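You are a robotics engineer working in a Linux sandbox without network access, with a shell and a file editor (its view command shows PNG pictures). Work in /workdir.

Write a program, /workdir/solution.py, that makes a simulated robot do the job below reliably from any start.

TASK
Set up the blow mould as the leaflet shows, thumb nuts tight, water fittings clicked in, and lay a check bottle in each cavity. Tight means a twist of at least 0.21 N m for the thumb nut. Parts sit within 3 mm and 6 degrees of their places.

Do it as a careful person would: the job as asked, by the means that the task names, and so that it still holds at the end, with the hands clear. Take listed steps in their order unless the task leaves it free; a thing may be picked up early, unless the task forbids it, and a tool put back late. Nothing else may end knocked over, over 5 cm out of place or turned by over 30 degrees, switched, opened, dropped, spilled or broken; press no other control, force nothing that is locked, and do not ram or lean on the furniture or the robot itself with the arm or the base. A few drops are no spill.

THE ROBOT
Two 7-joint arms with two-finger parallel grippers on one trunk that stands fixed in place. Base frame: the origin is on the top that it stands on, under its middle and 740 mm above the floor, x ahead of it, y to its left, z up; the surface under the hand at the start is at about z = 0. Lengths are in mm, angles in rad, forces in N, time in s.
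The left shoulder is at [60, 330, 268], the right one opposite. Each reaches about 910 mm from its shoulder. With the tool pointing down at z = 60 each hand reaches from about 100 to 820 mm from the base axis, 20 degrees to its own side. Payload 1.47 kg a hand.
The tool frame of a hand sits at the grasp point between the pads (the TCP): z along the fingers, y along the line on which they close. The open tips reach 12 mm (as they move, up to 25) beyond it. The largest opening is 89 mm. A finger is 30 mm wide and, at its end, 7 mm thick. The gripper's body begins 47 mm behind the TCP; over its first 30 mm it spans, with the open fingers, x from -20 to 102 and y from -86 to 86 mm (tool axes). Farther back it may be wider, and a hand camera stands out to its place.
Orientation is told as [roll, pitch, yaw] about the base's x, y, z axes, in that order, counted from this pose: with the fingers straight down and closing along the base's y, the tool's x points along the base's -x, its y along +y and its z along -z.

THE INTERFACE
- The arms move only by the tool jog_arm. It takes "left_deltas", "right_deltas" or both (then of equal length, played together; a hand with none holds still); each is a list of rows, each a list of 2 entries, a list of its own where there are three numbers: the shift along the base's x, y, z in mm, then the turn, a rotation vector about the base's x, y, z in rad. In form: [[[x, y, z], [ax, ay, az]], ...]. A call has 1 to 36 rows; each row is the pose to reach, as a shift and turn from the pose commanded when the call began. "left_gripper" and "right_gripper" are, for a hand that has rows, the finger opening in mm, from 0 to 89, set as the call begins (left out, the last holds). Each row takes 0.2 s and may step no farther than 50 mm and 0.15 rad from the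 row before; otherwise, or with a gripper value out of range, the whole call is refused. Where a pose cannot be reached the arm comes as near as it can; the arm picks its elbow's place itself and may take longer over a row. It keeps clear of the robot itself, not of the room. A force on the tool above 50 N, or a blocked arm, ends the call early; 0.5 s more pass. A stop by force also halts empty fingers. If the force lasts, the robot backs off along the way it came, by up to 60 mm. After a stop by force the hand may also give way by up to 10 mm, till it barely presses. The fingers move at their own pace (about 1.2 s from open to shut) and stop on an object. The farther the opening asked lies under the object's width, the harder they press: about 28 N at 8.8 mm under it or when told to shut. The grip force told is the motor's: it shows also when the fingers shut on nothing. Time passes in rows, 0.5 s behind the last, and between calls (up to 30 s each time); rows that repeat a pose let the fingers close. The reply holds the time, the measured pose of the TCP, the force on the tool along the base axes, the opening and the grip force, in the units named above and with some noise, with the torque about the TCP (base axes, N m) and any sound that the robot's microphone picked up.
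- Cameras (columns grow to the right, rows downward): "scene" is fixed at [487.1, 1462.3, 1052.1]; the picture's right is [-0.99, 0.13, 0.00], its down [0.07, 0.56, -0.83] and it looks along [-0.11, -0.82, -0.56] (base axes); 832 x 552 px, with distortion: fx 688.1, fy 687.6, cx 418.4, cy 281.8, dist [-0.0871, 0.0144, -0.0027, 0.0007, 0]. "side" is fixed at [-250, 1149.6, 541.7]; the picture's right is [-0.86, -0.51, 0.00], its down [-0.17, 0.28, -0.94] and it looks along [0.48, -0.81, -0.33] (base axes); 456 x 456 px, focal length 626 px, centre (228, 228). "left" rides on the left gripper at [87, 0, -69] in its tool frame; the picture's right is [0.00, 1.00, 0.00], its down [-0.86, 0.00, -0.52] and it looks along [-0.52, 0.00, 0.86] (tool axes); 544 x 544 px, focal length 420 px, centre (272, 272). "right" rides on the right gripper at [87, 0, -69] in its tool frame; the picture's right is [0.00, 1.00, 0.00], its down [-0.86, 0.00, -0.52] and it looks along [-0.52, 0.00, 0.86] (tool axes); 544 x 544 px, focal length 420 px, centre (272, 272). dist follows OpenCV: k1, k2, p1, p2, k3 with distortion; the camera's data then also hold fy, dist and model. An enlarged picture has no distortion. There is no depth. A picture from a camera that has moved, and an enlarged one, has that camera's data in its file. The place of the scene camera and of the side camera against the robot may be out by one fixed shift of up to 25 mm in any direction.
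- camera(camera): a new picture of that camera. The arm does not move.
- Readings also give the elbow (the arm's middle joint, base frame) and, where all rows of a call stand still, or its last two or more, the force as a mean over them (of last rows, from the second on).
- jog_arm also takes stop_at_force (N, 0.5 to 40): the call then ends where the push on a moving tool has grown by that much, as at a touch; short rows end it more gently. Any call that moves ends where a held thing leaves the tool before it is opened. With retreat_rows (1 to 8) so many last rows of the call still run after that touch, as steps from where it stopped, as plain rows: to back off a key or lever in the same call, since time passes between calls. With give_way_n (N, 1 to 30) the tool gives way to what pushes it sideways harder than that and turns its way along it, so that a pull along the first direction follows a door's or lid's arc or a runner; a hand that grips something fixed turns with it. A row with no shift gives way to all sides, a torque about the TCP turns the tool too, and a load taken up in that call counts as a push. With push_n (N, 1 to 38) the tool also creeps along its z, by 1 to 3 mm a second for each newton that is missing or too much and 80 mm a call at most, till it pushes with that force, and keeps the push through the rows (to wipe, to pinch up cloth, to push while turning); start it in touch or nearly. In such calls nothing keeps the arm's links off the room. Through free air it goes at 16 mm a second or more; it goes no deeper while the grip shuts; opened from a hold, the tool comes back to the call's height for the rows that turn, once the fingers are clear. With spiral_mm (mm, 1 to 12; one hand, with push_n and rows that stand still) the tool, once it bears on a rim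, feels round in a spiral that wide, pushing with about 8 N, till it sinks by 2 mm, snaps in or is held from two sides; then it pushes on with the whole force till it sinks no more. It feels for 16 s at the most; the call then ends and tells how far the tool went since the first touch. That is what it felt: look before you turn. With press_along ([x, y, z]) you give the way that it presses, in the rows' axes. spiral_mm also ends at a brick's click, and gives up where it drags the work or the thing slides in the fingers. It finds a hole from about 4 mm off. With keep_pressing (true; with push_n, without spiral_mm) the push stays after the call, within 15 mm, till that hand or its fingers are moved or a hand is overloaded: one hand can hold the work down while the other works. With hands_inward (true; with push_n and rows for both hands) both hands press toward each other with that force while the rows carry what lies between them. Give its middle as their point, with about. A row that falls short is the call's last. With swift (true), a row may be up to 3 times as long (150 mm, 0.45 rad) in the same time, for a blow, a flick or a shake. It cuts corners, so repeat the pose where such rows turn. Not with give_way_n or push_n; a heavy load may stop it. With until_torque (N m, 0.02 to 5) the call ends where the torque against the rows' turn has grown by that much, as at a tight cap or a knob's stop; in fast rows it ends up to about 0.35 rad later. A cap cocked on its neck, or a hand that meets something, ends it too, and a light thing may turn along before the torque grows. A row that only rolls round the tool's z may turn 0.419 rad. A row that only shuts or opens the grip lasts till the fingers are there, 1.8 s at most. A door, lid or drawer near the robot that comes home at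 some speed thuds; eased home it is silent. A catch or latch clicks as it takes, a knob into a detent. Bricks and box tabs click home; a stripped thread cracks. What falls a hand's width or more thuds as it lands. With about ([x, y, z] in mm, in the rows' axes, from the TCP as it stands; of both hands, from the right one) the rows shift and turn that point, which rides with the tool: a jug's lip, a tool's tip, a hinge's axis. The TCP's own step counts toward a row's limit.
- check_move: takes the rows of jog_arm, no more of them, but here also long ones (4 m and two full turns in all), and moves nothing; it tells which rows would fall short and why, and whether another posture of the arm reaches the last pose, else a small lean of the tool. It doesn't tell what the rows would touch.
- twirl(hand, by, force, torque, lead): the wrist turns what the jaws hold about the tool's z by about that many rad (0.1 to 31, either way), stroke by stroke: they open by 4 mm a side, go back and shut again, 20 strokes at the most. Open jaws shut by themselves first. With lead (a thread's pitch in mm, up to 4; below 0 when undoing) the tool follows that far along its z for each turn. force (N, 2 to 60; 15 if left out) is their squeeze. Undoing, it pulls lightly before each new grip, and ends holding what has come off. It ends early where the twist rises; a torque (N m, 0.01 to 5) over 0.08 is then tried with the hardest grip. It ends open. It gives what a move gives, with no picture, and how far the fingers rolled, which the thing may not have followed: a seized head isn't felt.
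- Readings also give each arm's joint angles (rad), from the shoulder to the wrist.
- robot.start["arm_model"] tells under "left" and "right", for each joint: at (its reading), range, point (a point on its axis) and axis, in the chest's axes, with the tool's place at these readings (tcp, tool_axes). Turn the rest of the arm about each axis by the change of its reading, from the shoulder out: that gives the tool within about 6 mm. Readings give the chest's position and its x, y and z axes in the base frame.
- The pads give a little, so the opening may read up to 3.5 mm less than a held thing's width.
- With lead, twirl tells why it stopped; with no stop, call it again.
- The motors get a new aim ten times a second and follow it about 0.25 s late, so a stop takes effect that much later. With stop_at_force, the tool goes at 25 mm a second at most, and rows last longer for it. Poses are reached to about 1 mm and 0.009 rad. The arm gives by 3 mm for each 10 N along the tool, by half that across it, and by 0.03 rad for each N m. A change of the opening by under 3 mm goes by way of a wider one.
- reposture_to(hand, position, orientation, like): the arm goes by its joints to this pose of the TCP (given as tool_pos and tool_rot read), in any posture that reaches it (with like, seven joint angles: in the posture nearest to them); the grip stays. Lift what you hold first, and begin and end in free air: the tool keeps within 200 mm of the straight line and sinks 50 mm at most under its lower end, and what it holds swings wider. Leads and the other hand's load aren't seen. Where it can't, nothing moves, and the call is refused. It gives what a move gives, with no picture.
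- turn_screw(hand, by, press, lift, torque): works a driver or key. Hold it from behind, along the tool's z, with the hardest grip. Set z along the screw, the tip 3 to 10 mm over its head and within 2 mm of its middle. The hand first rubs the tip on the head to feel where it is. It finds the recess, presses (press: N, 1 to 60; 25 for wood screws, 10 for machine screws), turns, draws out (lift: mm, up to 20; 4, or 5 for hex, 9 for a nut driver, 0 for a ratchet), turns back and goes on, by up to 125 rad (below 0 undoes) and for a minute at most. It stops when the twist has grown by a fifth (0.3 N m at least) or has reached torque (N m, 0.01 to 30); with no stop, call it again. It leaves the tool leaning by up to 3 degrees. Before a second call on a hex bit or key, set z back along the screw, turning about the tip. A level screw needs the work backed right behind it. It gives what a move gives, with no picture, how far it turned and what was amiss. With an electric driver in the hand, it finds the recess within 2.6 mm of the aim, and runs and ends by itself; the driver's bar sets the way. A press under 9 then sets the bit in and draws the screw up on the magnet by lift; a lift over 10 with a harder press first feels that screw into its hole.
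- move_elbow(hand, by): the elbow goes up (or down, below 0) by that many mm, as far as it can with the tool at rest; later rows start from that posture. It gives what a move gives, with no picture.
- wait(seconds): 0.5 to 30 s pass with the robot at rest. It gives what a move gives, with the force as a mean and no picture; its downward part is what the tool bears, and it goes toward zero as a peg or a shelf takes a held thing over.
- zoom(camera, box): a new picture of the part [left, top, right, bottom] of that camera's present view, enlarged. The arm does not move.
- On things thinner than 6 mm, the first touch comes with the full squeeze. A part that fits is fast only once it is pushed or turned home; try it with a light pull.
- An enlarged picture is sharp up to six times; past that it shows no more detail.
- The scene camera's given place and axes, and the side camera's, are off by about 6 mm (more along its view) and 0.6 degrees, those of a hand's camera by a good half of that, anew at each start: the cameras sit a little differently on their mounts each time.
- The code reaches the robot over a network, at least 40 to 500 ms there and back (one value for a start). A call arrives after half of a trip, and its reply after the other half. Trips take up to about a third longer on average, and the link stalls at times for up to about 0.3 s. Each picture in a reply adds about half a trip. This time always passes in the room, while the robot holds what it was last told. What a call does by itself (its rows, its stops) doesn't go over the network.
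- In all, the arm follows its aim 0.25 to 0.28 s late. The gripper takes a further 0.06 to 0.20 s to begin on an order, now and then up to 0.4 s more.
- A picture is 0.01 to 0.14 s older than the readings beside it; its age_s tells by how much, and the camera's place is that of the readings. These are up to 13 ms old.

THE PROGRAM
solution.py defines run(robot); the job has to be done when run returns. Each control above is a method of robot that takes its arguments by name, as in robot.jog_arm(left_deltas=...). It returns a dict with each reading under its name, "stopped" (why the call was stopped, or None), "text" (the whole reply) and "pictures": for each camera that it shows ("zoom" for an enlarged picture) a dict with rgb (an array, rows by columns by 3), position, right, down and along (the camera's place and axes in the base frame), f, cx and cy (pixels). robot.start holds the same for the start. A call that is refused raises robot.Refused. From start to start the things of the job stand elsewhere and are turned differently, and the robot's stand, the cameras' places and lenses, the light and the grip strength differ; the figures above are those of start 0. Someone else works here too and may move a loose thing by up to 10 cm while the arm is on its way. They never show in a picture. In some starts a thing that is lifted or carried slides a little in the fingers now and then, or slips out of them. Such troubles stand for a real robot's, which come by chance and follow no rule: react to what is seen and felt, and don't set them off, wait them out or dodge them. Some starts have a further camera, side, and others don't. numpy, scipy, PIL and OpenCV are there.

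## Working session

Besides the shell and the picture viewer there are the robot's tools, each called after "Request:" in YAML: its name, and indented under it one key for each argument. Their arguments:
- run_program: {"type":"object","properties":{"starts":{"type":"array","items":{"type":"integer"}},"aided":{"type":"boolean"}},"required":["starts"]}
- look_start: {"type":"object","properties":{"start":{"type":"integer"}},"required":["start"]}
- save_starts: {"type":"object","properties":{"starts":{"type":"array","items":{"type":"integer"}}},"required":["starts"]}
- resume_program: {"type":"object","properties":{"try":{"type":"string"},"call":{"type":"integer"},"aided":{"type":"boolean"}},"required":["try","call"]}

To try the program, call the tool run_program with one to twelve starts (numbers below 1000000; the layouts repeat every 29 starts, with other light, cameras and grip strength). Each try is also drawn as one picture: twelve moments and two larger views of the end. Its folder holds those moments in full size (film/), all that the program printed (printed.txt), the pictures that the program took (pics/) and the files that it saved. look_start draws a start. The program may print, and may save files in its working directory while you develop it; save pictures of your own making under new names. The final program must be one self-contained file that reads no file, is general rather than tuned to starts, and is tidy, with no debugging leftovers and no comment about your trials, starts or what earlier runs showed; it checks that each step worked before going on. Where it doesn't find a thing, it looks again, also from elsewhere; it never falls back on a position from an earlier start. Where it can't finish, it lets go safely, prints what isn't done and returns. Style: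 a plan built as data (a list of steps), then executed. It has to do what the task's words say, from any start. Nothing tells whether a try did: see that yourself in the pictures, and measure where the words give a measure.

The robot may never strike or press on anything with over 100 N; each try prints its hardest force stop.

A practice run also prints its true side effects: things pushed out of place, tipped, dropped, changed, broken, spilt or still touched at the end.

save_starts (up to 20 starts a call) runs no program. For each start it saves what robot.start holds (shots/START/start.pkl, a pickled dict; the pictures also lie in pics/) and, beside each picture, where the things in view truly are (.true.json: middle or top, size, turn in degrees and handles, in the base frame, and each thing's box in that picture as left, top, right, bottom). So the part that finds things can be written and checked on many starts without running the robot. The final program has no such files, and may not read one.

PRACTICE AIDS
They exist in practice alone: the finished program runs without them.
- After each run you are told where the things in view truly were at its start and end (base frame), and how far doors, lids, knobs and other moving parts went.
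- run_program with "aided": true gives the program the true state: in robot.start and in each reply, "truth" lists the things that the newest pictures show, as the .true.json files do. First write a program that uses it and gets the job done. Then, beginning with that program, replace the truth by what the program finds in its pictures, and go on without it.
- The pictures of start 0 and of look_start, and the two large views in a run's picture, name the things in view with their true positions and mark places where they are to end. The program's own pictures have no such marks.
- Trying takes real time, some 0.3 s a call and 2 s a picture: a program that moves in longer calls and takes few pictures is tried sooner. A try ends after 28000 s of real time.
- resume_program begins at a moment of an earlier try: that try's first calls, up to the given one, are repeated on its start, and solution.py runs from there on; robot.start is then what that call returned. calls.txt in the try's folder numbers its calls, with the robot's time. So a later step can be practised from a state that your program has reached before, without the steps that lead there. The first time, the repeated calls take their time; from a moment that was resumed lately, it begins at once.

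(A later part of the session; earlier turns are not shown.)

Request:
run_program:
  starts: [0,2,3,5]
  aided: true

```text
start 0: the program ran to its end; ended at 2266 s after 942 calls; force stops 0; side effects: none; picture: runs/025_start0/film.png
truly, at the start (base frame, mm): base insert middle [375.0, 320.0, 19.0], turned -179.0 degrees; base insert middle [265.0, 438.0, 19.0], turned 93.0 degrees; body insert middle [122.0, 65.0, 19.0], turned -82.0 degrees; body insert middle [127.0, 200.0, 19.0], turned -66.0 degrees; neck insert middle [235.0, 290.0, 19.0], turned 119.0 degrees; neck insert middle [474.0, 439.0, 19.0], turned 177.0 degrees; clamp bar middle [449.0, 101.0, 16.0], turned -87.0 degrees; guide pin middle [132.0, -72.0, 28.0], turned 15.0 degrees; guide bush middle [395.0, -116.0, 18.0], turned 48.0 degrees; check bottle middle [383.0, -221.0, 42.0], turned -90.0 degrees; clamp bar middle [513.0, 104.0, 16.0], turned -87.0 degrees; guide pin middle [424.0, -398.0, 28.0], turned 158.0 degrees; guide bush middle [467.0, -364.0, 18.0], turned -88.0 degrees; check bottle middle [383.0, -301.0, 42.0], turned -90.0 degrees; blue water fitting middle [467.0, -73.0, 18.0], turned 152.0 degrees; thumb nut middle [133.0, -208.0, 7.0], turned -129.0 degrees
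truly, at the end (base frame, mm): base insert middle [256.0, 118.0, 43.0], turned -90.0 degrees; base insert middle [256.0, -18.0, 43.0], turned -90.0 degrees; body insert middle [300.0, -18.0, 43.0], turned -90.0 degrees; body insert middle [300.0, 118.0, 43.0], turned 90.0 degrees; neck insert middle [350.0, 118.0, 43.0], turned -90.0 degrees; neck insert middle [350.0, -18.0, 43.0], turned -90.0 degrees; clamp bar middle [373.0, 51.0, 44.0], turned -90.0 degrees; guide pin middle [333.0, 178.0, 55.0], turned 60.0 degrees; guide bush middle [277.0, 178.0, 45.0], turned 32.0 degrees; check bottle middle [311.0, 118.0, 62.0], turned -90.0 degrees; clamp bar middle [236.0, 50.0, 44.0], turned -90.0 degrees; guide pin middle [277.0, -78.0, 55.0], turned 128.0 degrees; guide bush middle [333.0, -78.0, 45.0], turned 15.0 degrees; check bottle middle [311.0, -17.0, 62.0], turned -90.0 degrees; thumb nut middle [373.0, 50.0, 55.0], turned 73.0 degrees; blue water fitting middle [225.0, 178.0, 47.0], turned 142.0 degrees
dy insert on the blue side: reposture_to was refused: it found no way there; nothing moved.
#264 body insert on the blue side: the arm finds no clear way.
#268 body insert on the blue side: reposture_to was refused: it found no way there; nothing moved.
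#272 body insert on the blue side: the arm finds no clear way.
#425 thumb nut on the far stud: the thumb nut slipped out of the fingers.
#464 thumb nut on the near stud: reposture_to was refused: it found no way there; nothing moved.
#601 guide bush on the red side: the guide bush slipped out of the fingers.
#631 guide bush on the red side: reposture_to was refused: it found no way there; nothing moved.
#653 guide bush on the red side: reposture_to was refused: it found no way there; nothing moved.
#675 guide bush on the red side: reposture_to was refused: it found no way there; nothing moved.
#697 guide bush on the red side: reposture_to was refused: it found no way there; nothing moved.
#720 guide bush on the red side: reposture_to was refused: it found no way there; nothing moved.
#743 guide bush on the red side: reposture_to was refused: it found no way there; nothing moved.
#766 guide bush on the red side: reposture_to was refused: it found no way there; nothing moved.
                                                                                                                                                                                                                                                                                                                                                                                                                                                                                                                                                                                                                                                                                                                                                                                                                                                                                                                                                                                                                                                                                                                                                                                                                                                
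fitted 18 calls 930 views 217 real 2376 cpu 266 mem 383

start 2: the program ran to its end; ended at 1822 s after 771 calls; force stops 0; side effects: none; picture: runs/025_start2/film.png
truly, at the start (base frame, mm): base insert middle [322.0, 279.0, 19.0], turned 147.0 degrees; base insert middle [252.0, 139.0, 19.0], turned -29.0 degrees; body insert middle [406.0, 86.0, 19.0], turned -86.0 degrees; body insert middle [503.0, 69.0, 19.0], turned 45.0 degrees; neck insert middle [110.0, 147.0, 19.0], turned 44.0 degrees; neck insert middle [558.0, 252.0, 19.0], turned -63.0 degrees; clamp bar middle [456.0, -116.0, 16.0], turned -90.0 degrees; guide pin middle [498.0, -488.0, 28.0], turned -114.0 degrees; guide bush middle [345.0, -596.0, 18.0], turned -119.0 degrees; check bottle middle [383.0, -421.0, 42.0], turned -90.0 degrees; clamp bar middle [520.0, -116.0, 16.0], turned -90.0 degrees; guide pin middle [524.0, -364.0, 28.0], turned -123.0 degrees; guide bush middle [465.0, -357.0, 18.0], turned 110.0 degrees; check bottle middle [383.0, -501.0, 42.0], turned -90.0 degrees; thumb nut middle [198.0, -587.0, 7.0], turned -15.0 degrees; blue water fitting middle [399.0, -649.0, 18.0], turned 13.0 degrees
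truly, at the end (base frame, mm): base insert middle [256.0, -218.0, 43.0], turned -90.0 degrees; base insert middle [256.0, -82.0, 43.0], turned -90.0 degrees; body insert middle [301.0, -82.0, 43.0], turned -90.0 degrees; body insert middle [301.0, -218.0, 43.0], turned 90.0 degrees; neck insert middle [349.0, -82.0, 43.0], turned -90.0 degrees; neck insert middle [349.0, -218.0, 43.0], turned -90.0 degrees; clamp bar middle [374.0, -149.0, 44.0], turned -88.0 degrees; guide pin middle [277.0, -278.0, 55.0], turned -116.0 degrees; guide bush middle [333.0, -278.0, 45.0], turned -89.0 degrees; check bottle middle [309.0, -82.0, 62.0], turned -90.0 degrees; clamp bar middle [236.0, -151.0, 44.0], turned 91.0 degrees; guide pin middle [333.0, -22.0, 55.0], turned -63.0 degrees; guide bush middle [277.0, -22.0, 45.0], turned 111.0 degrees; check bottle middle [310.0, -218.0, 61.0], turned -90.0 degrees; thumb nut middle [237.0, -150.0, 55.0], turned -84.0 degrees; blue water fitting middle [225.0, -22.0, 47.0], turned 162.0 degrees
#142 base insert on the red side: the base insert is not where it was.
#206 neck insert on the blue side: the neck insert is not found in its place.
#291 body insert on the blue side: the body insert does not go in.
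#486 thumb nut on the near stud: the thumb nut does not take the thread.
                                                                                                                                                                                                                                                                                                                                                                                                                                                                                                                                                                                                                                                                                                                                                                                                                                                                                                                                                                                                                                                                                                                                                                                                                                                
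fitted 18 calls 771 views 179 real 2025 cpu 159 mem 349

start 3: the program ran to its end; ended at 728 s after 318 calls; force stops 0; side effects: none; picture: runs/025_start3/film.png
truly, at the start (base frame, mm): base insert middle [150.0, 115.0, 19.0], turned -55.0 degrees; base insert middle [192.0, 10.0, 19.0], turned 74.0 degrees; body insert middle [103.0, -231.0, 19.0], turned -77.0 degrees; body insert middle [382.0, 66.0, 19.0], turned -13.0 degrees; neck insert middle [55.0, -93.0, 19.0], turned 175.0 degrees; neck insert middle [406.0, 167.0, 19.0], turned 158.0 degrees; clamp bar middle [447.0, -236.0, 16.0], turned -90.0 degrees; guide pin middle [493.0, -382.0, 28.0], turned 77.0 degrees; guide bush middle [368.0, -439.0, 10.0], turned 167.0 degrees; check bottle middle [383.0, -528.0, 42.0], turned -94.0 degrees; clamp bar middle [511.0, -235.0, 16.0], turned -90.0 degrees; guide pin middle [448.0, -385.0, 28.0], turned -44.0 degrees; guide bush middle [296.0, -760.0, 18.0], turned -126.0 degrees; check bottle middle [377.0, -608.0, 42.0], turned -94.0 degrees; thumb nut middle [329.0, -691.0, 7.0], turned 126.0 degrees; blue water fitting middle [49.0, -547.0, 18.0], turned -78.0 degrees
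truly, at the end (base frame, mm): base insert middle [256.0, -318.0, 43.0], turned -90.0 degrees; base insert middle [256.0, -182.0, 43.0], turned -90.0 degrees; body insert middle [103.0, -231.0, 19.0], turned -77.0 degrees; body insert middle [382.0, 66.0, 19.0], turned -13.0 degrees; neck insert middle [350.0, -182.0, 43.0], turned -90.0 degrees; neck insert middle [348.0, -318.0, 43.0], turned -90.0 degrees; clamp bar middle [447.0, -236.0, 16.0], turned -90.0 degrees; guide pin middle [493.0, -382.0, 28.0], turned 77.0 degrees; guide bush middle [368.0, -439.0, 10.0], turned 167.0 degrees; check bottle middle [383.0, -528.0, 42.0], turned -94.0 degrees; clamp bar middle [511.0, -235.0, 16.0], turned -90.0 degrees; guide pin middle [448.0, -385.0, 28.0], turned -44.0 degrees; guide bush middle [296.0, -760.0, 18.0], turned -126.0 degrees; check bottle middle [377.0, -608.0, 42.0], turned -94.0 degrees; thumb nut middle [329.0, -691.0, 7.0], turned 126.0 degrees; blue water fitting middle [49.0, -547.0, 18.0], turned -78.0 degrees
de: reposture_to was refused: it found no way there; nothing moved.
#275 body insert on the blue side: reposture_to was refused: it found no way there; nothing moved.
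#282 body insert on the blue side: reposture_to was refused: it found no way there; nothing moved.
#289 body insert on the blue side: reposture_to was refused: it found no way there; nothing moved.
#296 body insert on the blue side: reposture_to was refused: it found no way there; nothing moved.
#303 body insert on the blue side: reposture_to was refused: it found no way there; nothing moved.
#307 Stopped: gave up on the body insert on the blue side.
#307 Not done: body insert on the blue side.
#307 Not done: body insert on the red side.
#307 Not done: clamp bar on the far stud.
#307 Not done: clamp bar on the near stud.
#307 Not done: thumb nut on the far stud.
#307 Not done: thumb nut on the near stud.
#307 Not done: blue water fitting on the blue side.
#307 Not done: red water fitting on the red side.
#307 Not done: guide bush on the blue side.
#307 Not done: guide bush on the red side.
#307 Not done: guide pin on the blue side.
#307 Not done: guide pin on the red side.
#307 Not done: check bottle on the blue side.
#307 Not done: check bottle on the red side.
                                                                                                                                                                                                                                                                                                                                                                                                                                                                                                                                                                                                                                                                                                                                                                                                                                                                                                                                                                                                                                                                                                                                                                                                                                                
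fitted 4 calls 307 views 94 real 828 cpu 210 mem 298

start 5: the program ran to its end; ended at 1084 s after 453 calls; force stops 0; side effects: none; picture: runs/025_start5/film.png
truly, at the start (base frame, mm): base insert middle [405.0, 175.0, 19.0], turned -158.0 degrees; base insert middle [142.0, 254.0, 19.0], turned -112.0 degrees; body insert middle [563.0, 226.0, 19.0], turned 170.0 degrees; body insert middle [304.0, 315.0, 19.0], turned 162.0 degrees; neck insert middle [429.0, 293.0, 19.0], turned 82.0 degrees; neck insert middle [98.0, 83.0, 19.0], turned -13.0 degrees; clamp bar middle [453.0, 10.0, 16.0], turned -90.0 degrees; guide pin middle [92.0, -136.0, 28.0], turned -46.0 degrees; guide bush middle [479.0, -125.0, 18.0], turned 100.0 degrees; check bottle middle [388.0, -344.0, 42.0], turned -91.0 degrees; clamp bar middle [517.0, 10.0, 16.0], turned -90.0 degrees; guide pin middle [525.0, -140.0, 28.0], turned 87.0 degrees; guide bush middle [469.0, -251.0, 10.0], turned -48.0 degrees; check bottle middle [386.0, -424.0, 42.0], turned -91.0 degrees; thumb nut middle [153.0, -364.0, 7.0], turned 104.0 degrees; blue water fitting middle [494.0, -231.0, 18.0], turned -106.0 degrees
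truly, at the end (base frame, mm): base insert middle [256.0, 18.0, 43.0], turned -90.0 degrees; base insert middle [256.0, -118.0, 43.0], turned -90.0 degrees; body insert middle [300.0, -118.0, 43.0], turned -90.0 degrees; body insert middle [300.0, 18.0, 43.0], turned 90.0 degrees; neck insert middle [349.0, -118.0, 43.0], turned -90.0 degrees; neck insert middle [349.0, 18.0, 43.0], turned -90.0 degrees; clamp bar middle [373.0, -50.0, 44.0], turned -90.0 degrees; guide pin middle [92.0, -136.0, 28.0], turned -46.0 degrees; guide bush middle [479.0, -125.0, 18.0], turned 100.0 degrees; check bottle middle [388.0, -344.0, 42.0], turned -91.0 degrees; clamp bar middle [236.0, -49.0, 44.0], turned 90.0 degrees; guide pin middle [525.0, -140.0, 28.0], turned 87.0 degrees; guide bush middle [469.0, -251.0, 10.0], turned -48.0 degrees; check bottle middle [386.0, -424.0, 42.0], turned -91.0 degrees; thumb nut middle [153.0, -364.0, 7.0], turned 104.0 degrees; blue water fitting middle [494.0, -231.0, 18.0], turned -106.0 degrees
eposture_to was refused: it found no way there; nothing moved.
#385 thumb nut on the near stud: reposture_to was refused: it found no way there; nothing moved.
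#393 thumb nut on the near stud: reposture_to was refused: it found no way there; nothing moved.
#397 thumb nut on the near stud: reposture_to was refused: it found no way there; nothing moved.
#405 thumb nut on the near stud: the hand does not get at the thumb nut.
#414 thumb nut on the near stud: the hand does not get at the thumb nut.
#427 thumb nut on the near stud: the hand met something on its way to the thumb nut.
#434 thumb nut on the near stud: reposture_to was refused: it found no way there; nothing moved.
#438 thumb nut on the near stud: reposture_to was refused: it found no way there; nothing moved.
#442 Stopped: gave up on the thumb nut on the near stud.
#442 Not done: thumb nut on the near stud.
#442 Not done: blue water fitting on the blue side.
#442 Not done: red water fitting on the red side.
#442 Not done: guide bush on the blue side.
#442 Not done: guide bush on the red side.
#442 Not done: guide pin on the blue side.
#442 Not done: guide pin on the red side.
#442 Not done: check bottle on the blue side.
#442 Not done: check bottle on the red side.
                                                                                                                                                                                                                                                                                                                                                                                                                                                                                                                                                                                                                                                                                                                                                                                                                                                                                                                                                                                                                                                                                                                                                                                                                                                
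fitted 9 calls 442 views 125 real 1172 cpu 148 mem 318
```

```bash
cd /workdir; ls; wc -l dev/src/*.py
```

```text
dev
pics
runs
shots
solution.py
start0
v
   235 dev/src/10_geometry.py
   131 dev/src/20_things.py
   223 dev/src/30_fit.py
   250 dev/src/35_search.py
   115 dev/src/40_arm.py
   307 dev/src/50_rig.py
   282 dev/src/60_look.py
   163 dev/src/70_grasp.py
   274 dev/src/80_work.py
    40 dev/src/90_plan.py
    15 dev/src/95_run.py
  2035 total
```

```bash
cd /workdir; cat dev/src/40_arm.py dev/src/50_rig.py
```

```text
# ---------------------------------------------------------------- the arms' build

HAND_DOWN = np.diag([-1.0, 1.0, -1.0])
CAMERA = frame((87, 0, -69), np.array([[0, 1, 0], [-0.8551, 0, -0.5185], [-0.5185, 0, 0.8551]]).T)
FOCAL, PIXELS = 420.0, 544
PAD_HALF_WIDTH, PAD_LENGTH, WIDEST = 15.5, 38.0, 89.0
SWIVELS = np.array([0, 0.5, -0.5, 1.0, -1.0, 1.5, -1.5])

# The links of the right arm with all joints at zero: joint, radius, and a path from the base's axis.
LINKS = ((1, 50, [(0, 0, 268), (0, 95, 268), (0, 85, 330), (0, 0, 430)]),
         (2, 47, [(0, 0, 460), (52, 0, 561)]),
         (3, 45, [(52, -75, 561), (-25, 0, 680)]),
         (4, 45, [(-25, 0, 720), (-25, -45, 830), (-25, -55, 903), (-25, 25, 903)]),
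         (5, 40, [(-25, 0, 903), (-101, 0, 895), (-101, 0, 985)]))


def tip(gap):
    """How far the finger tips reach beyond the TCP."""
    return np.sqrt(55 ** 2 - (gap / 2 - 9) ** 2) - 30


@functools.cache
def fingers(gap):
    y, z = gap / 2, tip(gap)
    return Kind("fingers", Shape([box for s in SIDES for box in (
        Box((-PAD_HALF_WIDTH, PAD_HALF_WIDTH), (s * y, s * (y + 7)), (z - 40, z)),
        Box((-8, 8), (s * y, s * (y + 12.5)), (z - 40, z - 8)),
        Box((-13, 13), (s * (y + 1), s * (y + 17)), (z - 54, z - 38)),
        Box((-13, 13), (s * (y + 17), s * (y + 30)), (z - 75, z - 48)),
        Box((-13, 13), (s * (y + 30), s * max(y + 43, 52)), (z - 85, z - 58)))], pitch=3.0))


PALM = Shape([Box((-20, 32), (-52, 52), (-100, -46)), Box((-35, 38), (-52, 52), (-155, -100)),
              Box((76, 112), (-13, 13), (-98, -65)), Box((38, 90), (-10, 10), (-128, -92)),
              Box((-56, -32), (-15, 15), (-118, -82))], pitch=8.0)
PALM_BALLS = np.array([(5, -25, -75, 31), (5, 25, -75, 31), (0, -20, -125, 39), (0, 20, -125, 39),
                       (94, 0, -82, 23), (60, 0, -108, 15), (-42, 0, -100, 20), (0, 0, -15, 22)], float)


class Arm:
    """Kinematics for stacks of joint angles."""

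    def __init__(self, start, hand):
        model = start["arm_model"][hand]
        chest = np.array(start["chest position"])
        self.limits, self.points, self.axes = np.array(model["range"]), model["point"] + chest, unit(model["axis"])
        self.tool = frame(model["tcp"] + chest, turn(rotvec(np.transpose(model["tool_axes"]))))
        links, self.tool = self.links(-np.array(model["at"]))
        self.points, self.axes = self.joints(links)
        self.base = self.points[0] * (1, 1, 0)
        self.mirror = np.where(np.arange(7) % 2, 1, np.sign(self.axes[0, 2]))
        balls = [(joint, radius, a + t * (np.subtract(b, a))) for joint, radius, path in LINKS
                 for a, b in zip(path, path[1:]) for t in steps(0, 1, 45 / norm(np.subtract(b, a)))]
        self.ball_joints = np.array([b[0] for b in balls] + [6] * len(PALM_BALLS))
        self.ball_radii = np.array([b[1] for b in balls] + list(PALM_BALLS[:, 3]))
        self.ball_points = np.vstack([self.base + np.array([b[2] for b in balls]) * (1, self.mirror[0], 1),
                                      apply(self.tool, PALM_BALLS[:, :3])])
        apart = self.ball_joints - self.ball_joints[:, None]
        self.ball_pairs = np.nonzero((apart >= 3) | ((apart == 2) & (self.ball_joints[:, None] == 4)))

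    def links(self, q):
        """How each link is moved from where it is with all joints at zero, and the tool's pose."""
        moves = np.zeros((*q.shape, 4, 4))
        spins = turn((q[..., None] * self.axes).reshape(-1, 3)).reshape(*q.shape, 3, 3)
        moves[..., :3, :3], moves[..., 3, 3] = spins, 1
        moves[..., :3, 3] = self.points - (spins @ self.points[..., None])[..., 0]
        for i in range(1, 7):
            moves[..., i, :, :] = moves[..., i - 1, :, :] @ moves[..., i, :, :]
        return moves, moves[..., 6, :, :] @ self.tool

    def joints(self, links):
        spins = links[..., :3, :3]
        return (spins @ self.points[..., None])[..., 0] + links[..., :3, 3], (spins @ self.axes[..., None])[..., 0]

    def pose(self, q):
        return self.links(q)[1]

    def balls(self, q):
        """The centres of the balls that stand for the arm and the hand."""
        links = self.links(q)[0][..., self.ball_joints, :, :]
        return (links[..., :3, :3] @ self.ball_points[..., None])[..., 0] + links[..., :3, 3]

    def own_clearance(self, balls):
        a, b = self.ball_pairs
        return (norm(balls[..., a, :] - balls[..., b, :], axis=-1) - self.ball_radii[a] - self.ball_radii[b]).min(-1)

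    def solve(self, poses, q):
        """Joint angles for the poses, found from q with its third angle kept, and which of them are usable."""
        q, free = q.copy(), [0, 1, 3, 4, 5, 6]
        active = np.arange(len(q))
        for _ in range(30):
            links, tools = self.links(q[active])
            miss = np.hstack([(poses[active, :3, 3] - tools[:, :3, 3]) / 300,
                              rotvec(poses[active, :3, :3] @ tools[:, :3, :3].transpose(0, 2, 1))])
            points, axes = self.joints(links)
            rows = np.concatenate([np.cross(axes, tools[:, None, :3, 3] - points) / 300, axes], -1)[:, free]
            step = np.linalg.solve(rows @ rows.transpose(0, 2, 1) + 1e-3 * np.eye(6), rows @ miss[..., None])[..., 0]
            q[active[:, None], free] += step / np.maximum(1, abs(step).max(1, keepdims=True) / 0.5)
            active = active[norm(miss, axis=1) > 2e-3]
            if not len(active):
                break
        q[:, [0, 4, 6]] = (q[:, [0, 4, 6]] + np.pi) % (2 * np.pi) - np.pi
        usable = ((q > self.limits[:, 0] + 0.06) & (q < self.limits[:, 1] - 0.06)).all(1) & (q[:, 3] > 0.6)
        usable[active] = False
        return q, usable

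    def seeds(self, poses, swivel):
        """Joint angles from which to solve: elbow up, the arm turned toward the wrist."""
        wrist = poses[:, :3, 3] - 247 * poses[:, :3, 2] - self.base
        azimuth = np.arctan2(wrist[:, 1], wrist[:, 0])
        q = np.tile([0, -0.1, swivel, 1.9, 0, 1.3, 0], (len(poses), 1))
        q[:, 0] = azimuth - swivel
        left = rotvec(self.pose(q * self.mirror)[:, :3, :3].transpose(0, 2, 1) @ poses[:, :3, :3])
        q[:, 6] = left[:, 2]
        return q * self.mirror
# ---------------------------------------------------------------- the room and the robot in it

WALL = 770.0
CRUISE = 75.0       # on its way the hand stays above this height, and so above any loose part


def way_out(tools):
    """The most upward direction in the plane of the pads."""
    return unit(Z - tools[..., 2, 1:2] * tools[..., :3, 1])


class Room:
    """The bench and the things on it, as far as they are known."""

    def __init__(self, arms):
        self.things = [Thing(ARM_COLUMN, frame(arm.base)) for arm in arms] + [Thing(POLE, frame())]

    def all_of(self, *kinds):
        return [thing for thing in self.things if thing.kind in kinds]

    def besides(self, *some):
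        return [thing for thing in self.things if thing not in some]

    def distance(self, points, ignore=(), reach=20.0, bench=True):
        """How far each point is from the nearest thing, up to reach."""
        flat = points.reshape(-1, 3)
        x, y, z = columns = flat.T.copy()
        d = np.minimum(np.minimum(z if bench else reach, WALL - x), reach)
        least, most = columns.min(1, initial=np.inf), columns.max(1, initial=-np.inf)
        for thing in self.besides(*ignore):
            corners, margin = apply(thing.pose, thing.shape.corners), reach + thing.kind.berth
            low, high = corners.min(0) - margin, corners.max(0) + margin
            if (least < high).all() and (most > low).all():
                near = np.flatnonzero((z < high[2]) & (y > low[1]) & (y < high[1]) & (x > low[0]) & (x < high[0]))
                to_thing = thing.shape.bulk_distance(apply(inv(thing.pose), flat[near]))
                d[near] = np.minimum(d[near], to_thing - thing.kind.berth)
        return d.reshape(points.shape[:-1])

    def lift_to_stand(self, thing):
        """How far a level thing must be raised to stand on what is under it; 0 if nothing is near."""
        skin = apply(thing.pose, thing.shape.skin)
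        foot, lifts = skin[skin[:, 2] < skin[:, 2].min() + 0.3], steps(-3, 3, 0.1)
        foot = 0.8 * foot + 0.2 * foot.mean(0)
        ignore = [thing, *(other for other in self.things if other.kind.berth)]
        sunk = self.distance(foot + lifts[:, None, None] * Z, ignore).min(1) < -0.05
        return lifts[sunk.argmin()] if sunk[0] and not sunk[-1] else 0.0

    def touch(self, thing):
        """The gap between a thing and the rest, below zero where they overlap."""
        skin = apply(thing.pose, thing.shape.skin)
        near = [other for other in self.besides(thing)
                if norm(other.middle - thing.middle) < other.shape.radius + thing.shape.radius + 10]
        return min([skin[:, 2].min()] + [o.shape.distance(apply(inv(o.pose), skin)).min() for o in near])


class Rig:
    """The robot. One hand works at a time while the other is parked."""

    def __init__(self, robot):
        self.robot, self.reading = robot, robot.start
        self.arms = {hand: Arm(robot.start, hand) for hand in HANDS}
        self.aims = {hand: self.tool(hand) for hand in HANDS}
        self.cameras = {hand: Camera(inv(self.tool(hand)) @ given_pose(robot.start["pictures"][hand]), np.eye(4))
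                        for hand in HANDS}
        self.room = Room(self.arms.values())
        self.parking = {hand: self.arms[hand].mirror * (-0.7 * side, -0.2, 2.1 * side, 1.4, 0, 1.6, 0)
                        for hand, side in zip(HANDS, SIDES)}
        self.parked, self.hand = set(), HANDS[0]
        self.held, self.grasp, self.held_gap, self.has_snapped = None, None, 0.0, False

    # ---- readings

    def tool(self, hand=None):
        hand = hand or self.hand
        axes = Rotation.from_euler("xyz", self.reading[f"{hand}_tool_rot"]).as_matrix() @ HAND_DOWN
        return frame(self.reading[f"{hand}_tool_pos"], axes)

    def joints(self, hand=None):
        return np.array(self.reading[f"{hand or self.hand}_joint angles"])

    @property
    def gap(self):
        return self.reading[f"{self.hand}_finger_gap"]

    @property
    def is_gripping(self):
        return self.gap > 3 and self.reading[f"{self.hand}_finger_force"] > 8

    @property
    def aim(self):
        return self.aims[self.hand]

    # ---- single calls

    def command(self, name, aim, **arguments):
        """Make a call that should leave the working hand at aim."""
        try:
            self.reading = getattr(self.robot, name)(**arguments)
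        except self.robot.Refused as refusal:
            raise Trouble(f"{name} was refused: {refusal}") from refusal
        fell_short = self.reading["stopped"] or "out of reach" in self.reading["text"]
        self.aims[self.hand] = self.tool() if fell_short or aim is None else aim
        self.has_snapped |= "snap" in self.reading["text"]
        if self.held:
            self.held.pose = self.tool() @ inv(self.grasp)
            if self.gap < self.held_gap - 4:
                thing, self.held = self.held, None
                raise Trouble(f"the {thing.kind.name} slipped out of the fingers")
        return self.reading

    def rows(self, poses):
        return {f"{self.hand}_deltas": [[(pose - self.aim)[:3, 3].tolist(),
                                         rotvec(pose[:3, :3] @ self.aim[:3, :3].T).tolist()] for pose in poses]}

    def line_to(self, pose, pace):
        shift, spin = (pose - self.aim)[:3, 3], rotvec(pose[:3, :3] @ self.aim[:3, :3].T)
        count = int(np.clip(np.ceil(max(norm(shift) / pace, norm(spin) / 0.12)), 1, 36))
        return [between(self.aim, pose, k / count) for k in range(1, count + 1)]

    def jog(self, poses, **options):
        return self.command("jog_arm", poses[-1], **self.rows(poses), **options)

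    def glide(self, pose, pace=25.0, **options):
        """Move in a straight line by pace mm a row. Tells whether the move ran to its end."""
        start, way = self.aim, (pose - self.aim)[:3, 3]
        reply = self.jog(self.line_to(pose, pace), **options)
        if "on the row's line" in reply["text"]:
            self.aims[self.hand] = between(start, pose, (self.tool() - start)[:3, 3] @ way / (way @ way + 1e-9))
        return not reply["stopped"] and "out of reach" not in reply["text"]

    def can_glide(self, pose):
        return "fall short" not in self.robot.check_move(**self.rows(self.line_to(pose, 25)))["text"]

    def lean(self, shift):
        """Shift the aim a little, and give the force on the tool once it stands."""
        return np.array(self.jog([shifted(self.aim, shift)] * 4)[f"{self.hand}_mean force"])

    def roll(self, by, about):
        """Turn the hand, clockwise from above, about the vertical through a point."""
        self.jog([turned(self.aim, -Z * t, about) for t in np.sign(by) * steps(0, abs(by), 0.14)])

    def roll_room(self):
        """How far the wrist can turn clockwise."""
        arm = self.arms[self.hand]
        return arm.limits[6, 1] - self.joints()[6] * (arm.axes[6] @ arm.tool[:3, 2])

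    def feel_round(self):
        """Search in a spiral for the way down."""
        self.command("jog_arm", None, **self.rows([self.aim] * 2), push_n=9, spiral_mm=3.5, press_along=[0, 0, -1])

    def jaws(self, gap):
        self.jog([self.aim], **{f"{self.hand}_gripper": float(np.clip(gap, 0, WIDEST))})

    def take(self, thing, grip):
        """Note that the jaws have shut on a thing, and so have centred and squared it."""
        slide = (inv(thing.pose @ grip) @ self.tool())[:3, 3] * (1, 0, 1)
        self.held, self.grasp, self.held_gap, self.has_snapped = thing, grip @ frame(slide), self.gap, False

    def view(self, point=None, half=None):
        """A picture from the working hand, enlarged to half mm around a point if one is given."""
        camera = self.cameras[self.hand]
        if point is None:
            picture = self.robot.camera(camera=self.hand)["pictures"][self.hand]
        else:
            p = apply(inv(self.tool() @ camera.mount @ camera.correction), point)
            size = int(np.clip(2 * FOCAL * half / p[2], PIXELS / 6, PIXELS))
            corner = np.clip(PIXELS / 2 + FOCAL * p[:2] / p[2] - size / 2, 0, PIXELS - size).astype(int)
            picture = self.robot.zoom(camera=self.hand, box=[*corner.tolist(), *(corner + size).tolist()])
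            picture = picture["pictures"]["zoom"]
        balls = [ball for hand, arm in self.arms.items()
                 for ball, joint in zip(zip(arm.balls(self.joints(hand)), arm.ball_radii), arm.ball_joints)
                 if joint < 4 or hand != self.hand]
        return View(picture, camera, fingers(round(self.gap)), balls)

    # ---- short moves

    def approach(self, pose, way, last, force=4.0):
        """Come to a pose against a direction, carefully over the last mm. Tells whether nothing was in the way."""
        if not self.glide(shifted(pose, way * last), 5, stop_at_force=force):
            return False
        offset = self.trim()
        self.glide(shifted(pose, offset), 2.5, stop_at_force=force)
        return norm((self.tool() - pose)[:3, 3]) < 2.5

    def trim(self):
        """Aim off by part of the error with which the tool stands. Gives that offset."""
        offset = 0.6 * (self.aim - self.tool())[:3, 3]
        if norm(offset) < 0.3:
            return 0 * offset
        self.glide(shifted(self.aim, offset))
        return offset

    def rise(self):
        """Draw the hand, with what it holds, up to where it can travel."""
        for _ in range(4):
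            lowest, way = apply(self.tool(), self.load())[:, 2].min(), way_out(self.aim)
            if lowest > CRUISE - 3:
                return
            if not self.glide(shifted(self.aim, way * (CRUISE - lowest) / way[2]), 5, stop_at_force=15):
                break
        raise Trouble("the hand does not come up freely")

    def is_caught(self):
        """Whether the held thing withstands a light pull."""
        self.glide(self.tool())
        caught = any(self.lean(1.3 * Z)[2] < -3.5 for _ in range(5))
        self.glide(self.tool())
        return caught

    # ---- clearances

    def arm_clearance(self, hand, q):
        """The room that the links have, for a stack of postures, with the other arm parked."""
        arm, other = self.arms[hand], HANDS[hand == "left"]
        balls, outer = arm.balls(q), (arm.ball_joints >= 3) & (arm.ball_joints <= 5)
        to_room = self.room.distance(balls[:, outer], reach=75) - arm.ball_radii[outer]
        parked = self.arms[other].balls(self.parking[other])
        to_other = norm(balls[:, :, None] - parked, axis=-1) - arm.ball_radii[:, None] - arm.ball_radii
        return np.minimum.reduce([arm.own_clearance(balls), to_room.min(1) - 5, to_other.min((1, 2)) - 15])

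    def hand_clearance(self, poses, gap, ignore=(), reach=20.0):
        """The room that the hand has, for a stack of poses."""
        to_fingers = self.room.distance(apply(poses, fingers(round(gap)).shape.skin), ignore, reach)
        to_palm = self.room.distance(apply(poses, PALM.skin), ignore, reach + 3) - 3
        return np.minimum(to_fingers.min(1), to_palm.min(1))

    def postures(self, hand, *stations):
        """For each run through the stations (stacks of poses): the posture at the first, and a cost of the run."""
        arm, count = self.arms[hand], len(stations[0])
        best, costs = np.zeros((count, 7)), np.full(count, np.inf)
        for swivel in SWIVELS:
            wanted = np.flatnonzero(costs > abs(swivel))
            q, first = arm.seeds(stations[0][wanted], swivel), None
            cost = np.full(len(wanted), abs(swivel))
            for poses in stations:
                last, (q, usable) = q, arm.solve(poses[wanted], q)
                usable &= first is None or abs(q - last).max(1) < 1.0
                room = np.full(len(q), -np.inf)
                room[usable] = self.arm_clearance(hand, q[usable])
                to_stop = np.minimum(q - arm.limits[:, 0], arm.limits[:, 1] - q).min(1)
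                cost += np.where(room < 2, np.inf, np.maximum(0, 1 - room / 25))
                cost += 2 * np.maximum(0, 0.3 - to_stop) + np.maximum(0, 1.0 - q[:, 3])
                first = q if first is None else first
            better = cost < costs[wanted]
            best[wanted[better]], costs[wanted[better]] = first[better], cost[better]
        return best, costs

    # ---- travelling

    def load(self):
        """Points of the working hand and of what it holds, in the tool's frame."""
        points = [fingers(round(self.gap)).shape.skin[::3], PALM.skin]
        if self.held:
            points.append(apply(inv(self.grasp), self.held.shape.skin))
        return np.vstack(points)

    def leeway(self, q):
        points = apply(self.arms[self.hand].pose(q), self.load())
        to_room = self.room.distance(points, [self.held], 25).min(1)
        return np.minimum.reduce([to_room, points[..., 2].min(1) - CRUISE + 15, self.arm_clearance(self.hand, q) + 5])

    def route(self, goal):
        """Postures from here to the goal, as low as will do, between which the joints may move evenly."""
        arm, ends = self.arms[self.hand], np.array([self.joints(), goal])
        needed = min(15, self.leeway(ends).min() - 2)
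        middle = ends.mean(0)
        middle[[1, 3, 4, 5]] = -0.2, 1.7, 0, 1.5
        for detour, lift in itertools.product(([], [middle]), (0, 25, 60, 110, 180, 260)):
            raised, usable = arm.solve(shifted(arm.pose(ends), Z * lift), ends)
            raised = np.where(usable[:, None] & (abs(raised - ends) < 1.5).all(1, keepdims=True), raised, ends)
            way = [ends[0], raised[0], *detour, raised[1], ends[1]]
            legs = [(a, b) for a, b in zip(way, way[1:]) if abs(a - b).max() > 0.005] or [ends]
            if all(self.leeway(np.linspace(a, b, 2 + int(abs(a - b).max() / 0.06))).min() > needed for a, b in legs):
                return [q for a, b in legs for q in np.linspace(a, b, 2 + int(abs(a - b)[:6].max() / 1.1))[1:]]
        raise Trouble("the arm finds no clear way")

    def reach(self, poses, costs, hands=HANDS):
        """Bring a hand to the best of some poses that it can get to."""
        options = []
        for hand in hands:
            postures, strain = self.postures(hand, poses)
            total = costs + 0.5 * strain + 0.08 * abs(postures - self.joints(hand)).max(1) + 0.5 * (hand != self.hand)
            options += [(total[i], hand, postures[i], poses[i]) for i in np.flatnonzero(np.isfinite(total))]
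        for _, hand, posture, pose in sorted(options, key=lambda option: option[0])[:6]:
            with contextlib.suppress(Trouble):
                return self.travel(hand, posture, pose)
        raise Trouble("no hand gets there")

    def travel(self, hand, goal, pose):
        """Bring a hand to a posture, with its tool at a pose, after parking the other."""
        other = HANDS[hand == "left"]
        if other not in self.parked:
            self.hand = other
            self.follow(self.route(self.parking[other]))
            self.parked.add(other)
        self.hand = hand
        self.parked.discard(hand)
        self.follow(self.route(goal), pose)

    def follow(self, route, last_pose=None):
        for q in route:
            pose = last_pose if q is route[-1] and last_pose is not None else self.arms[self.hand].pose(q)
            angles = Rotation.from_matrix(pose[:3, :3] @ HAND_DOWN).as_euler("xyz")
            reply = self.command("reposture_to", pose, hand=self.hand, position=pose[:3, 3].tolist(),
                                 orientation=angles.tolist(), like=q.tolist())
            if reply["stopped"]:
                raise Trouble(f"the arm was stopped on its way: {reply['stopped']}")
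```

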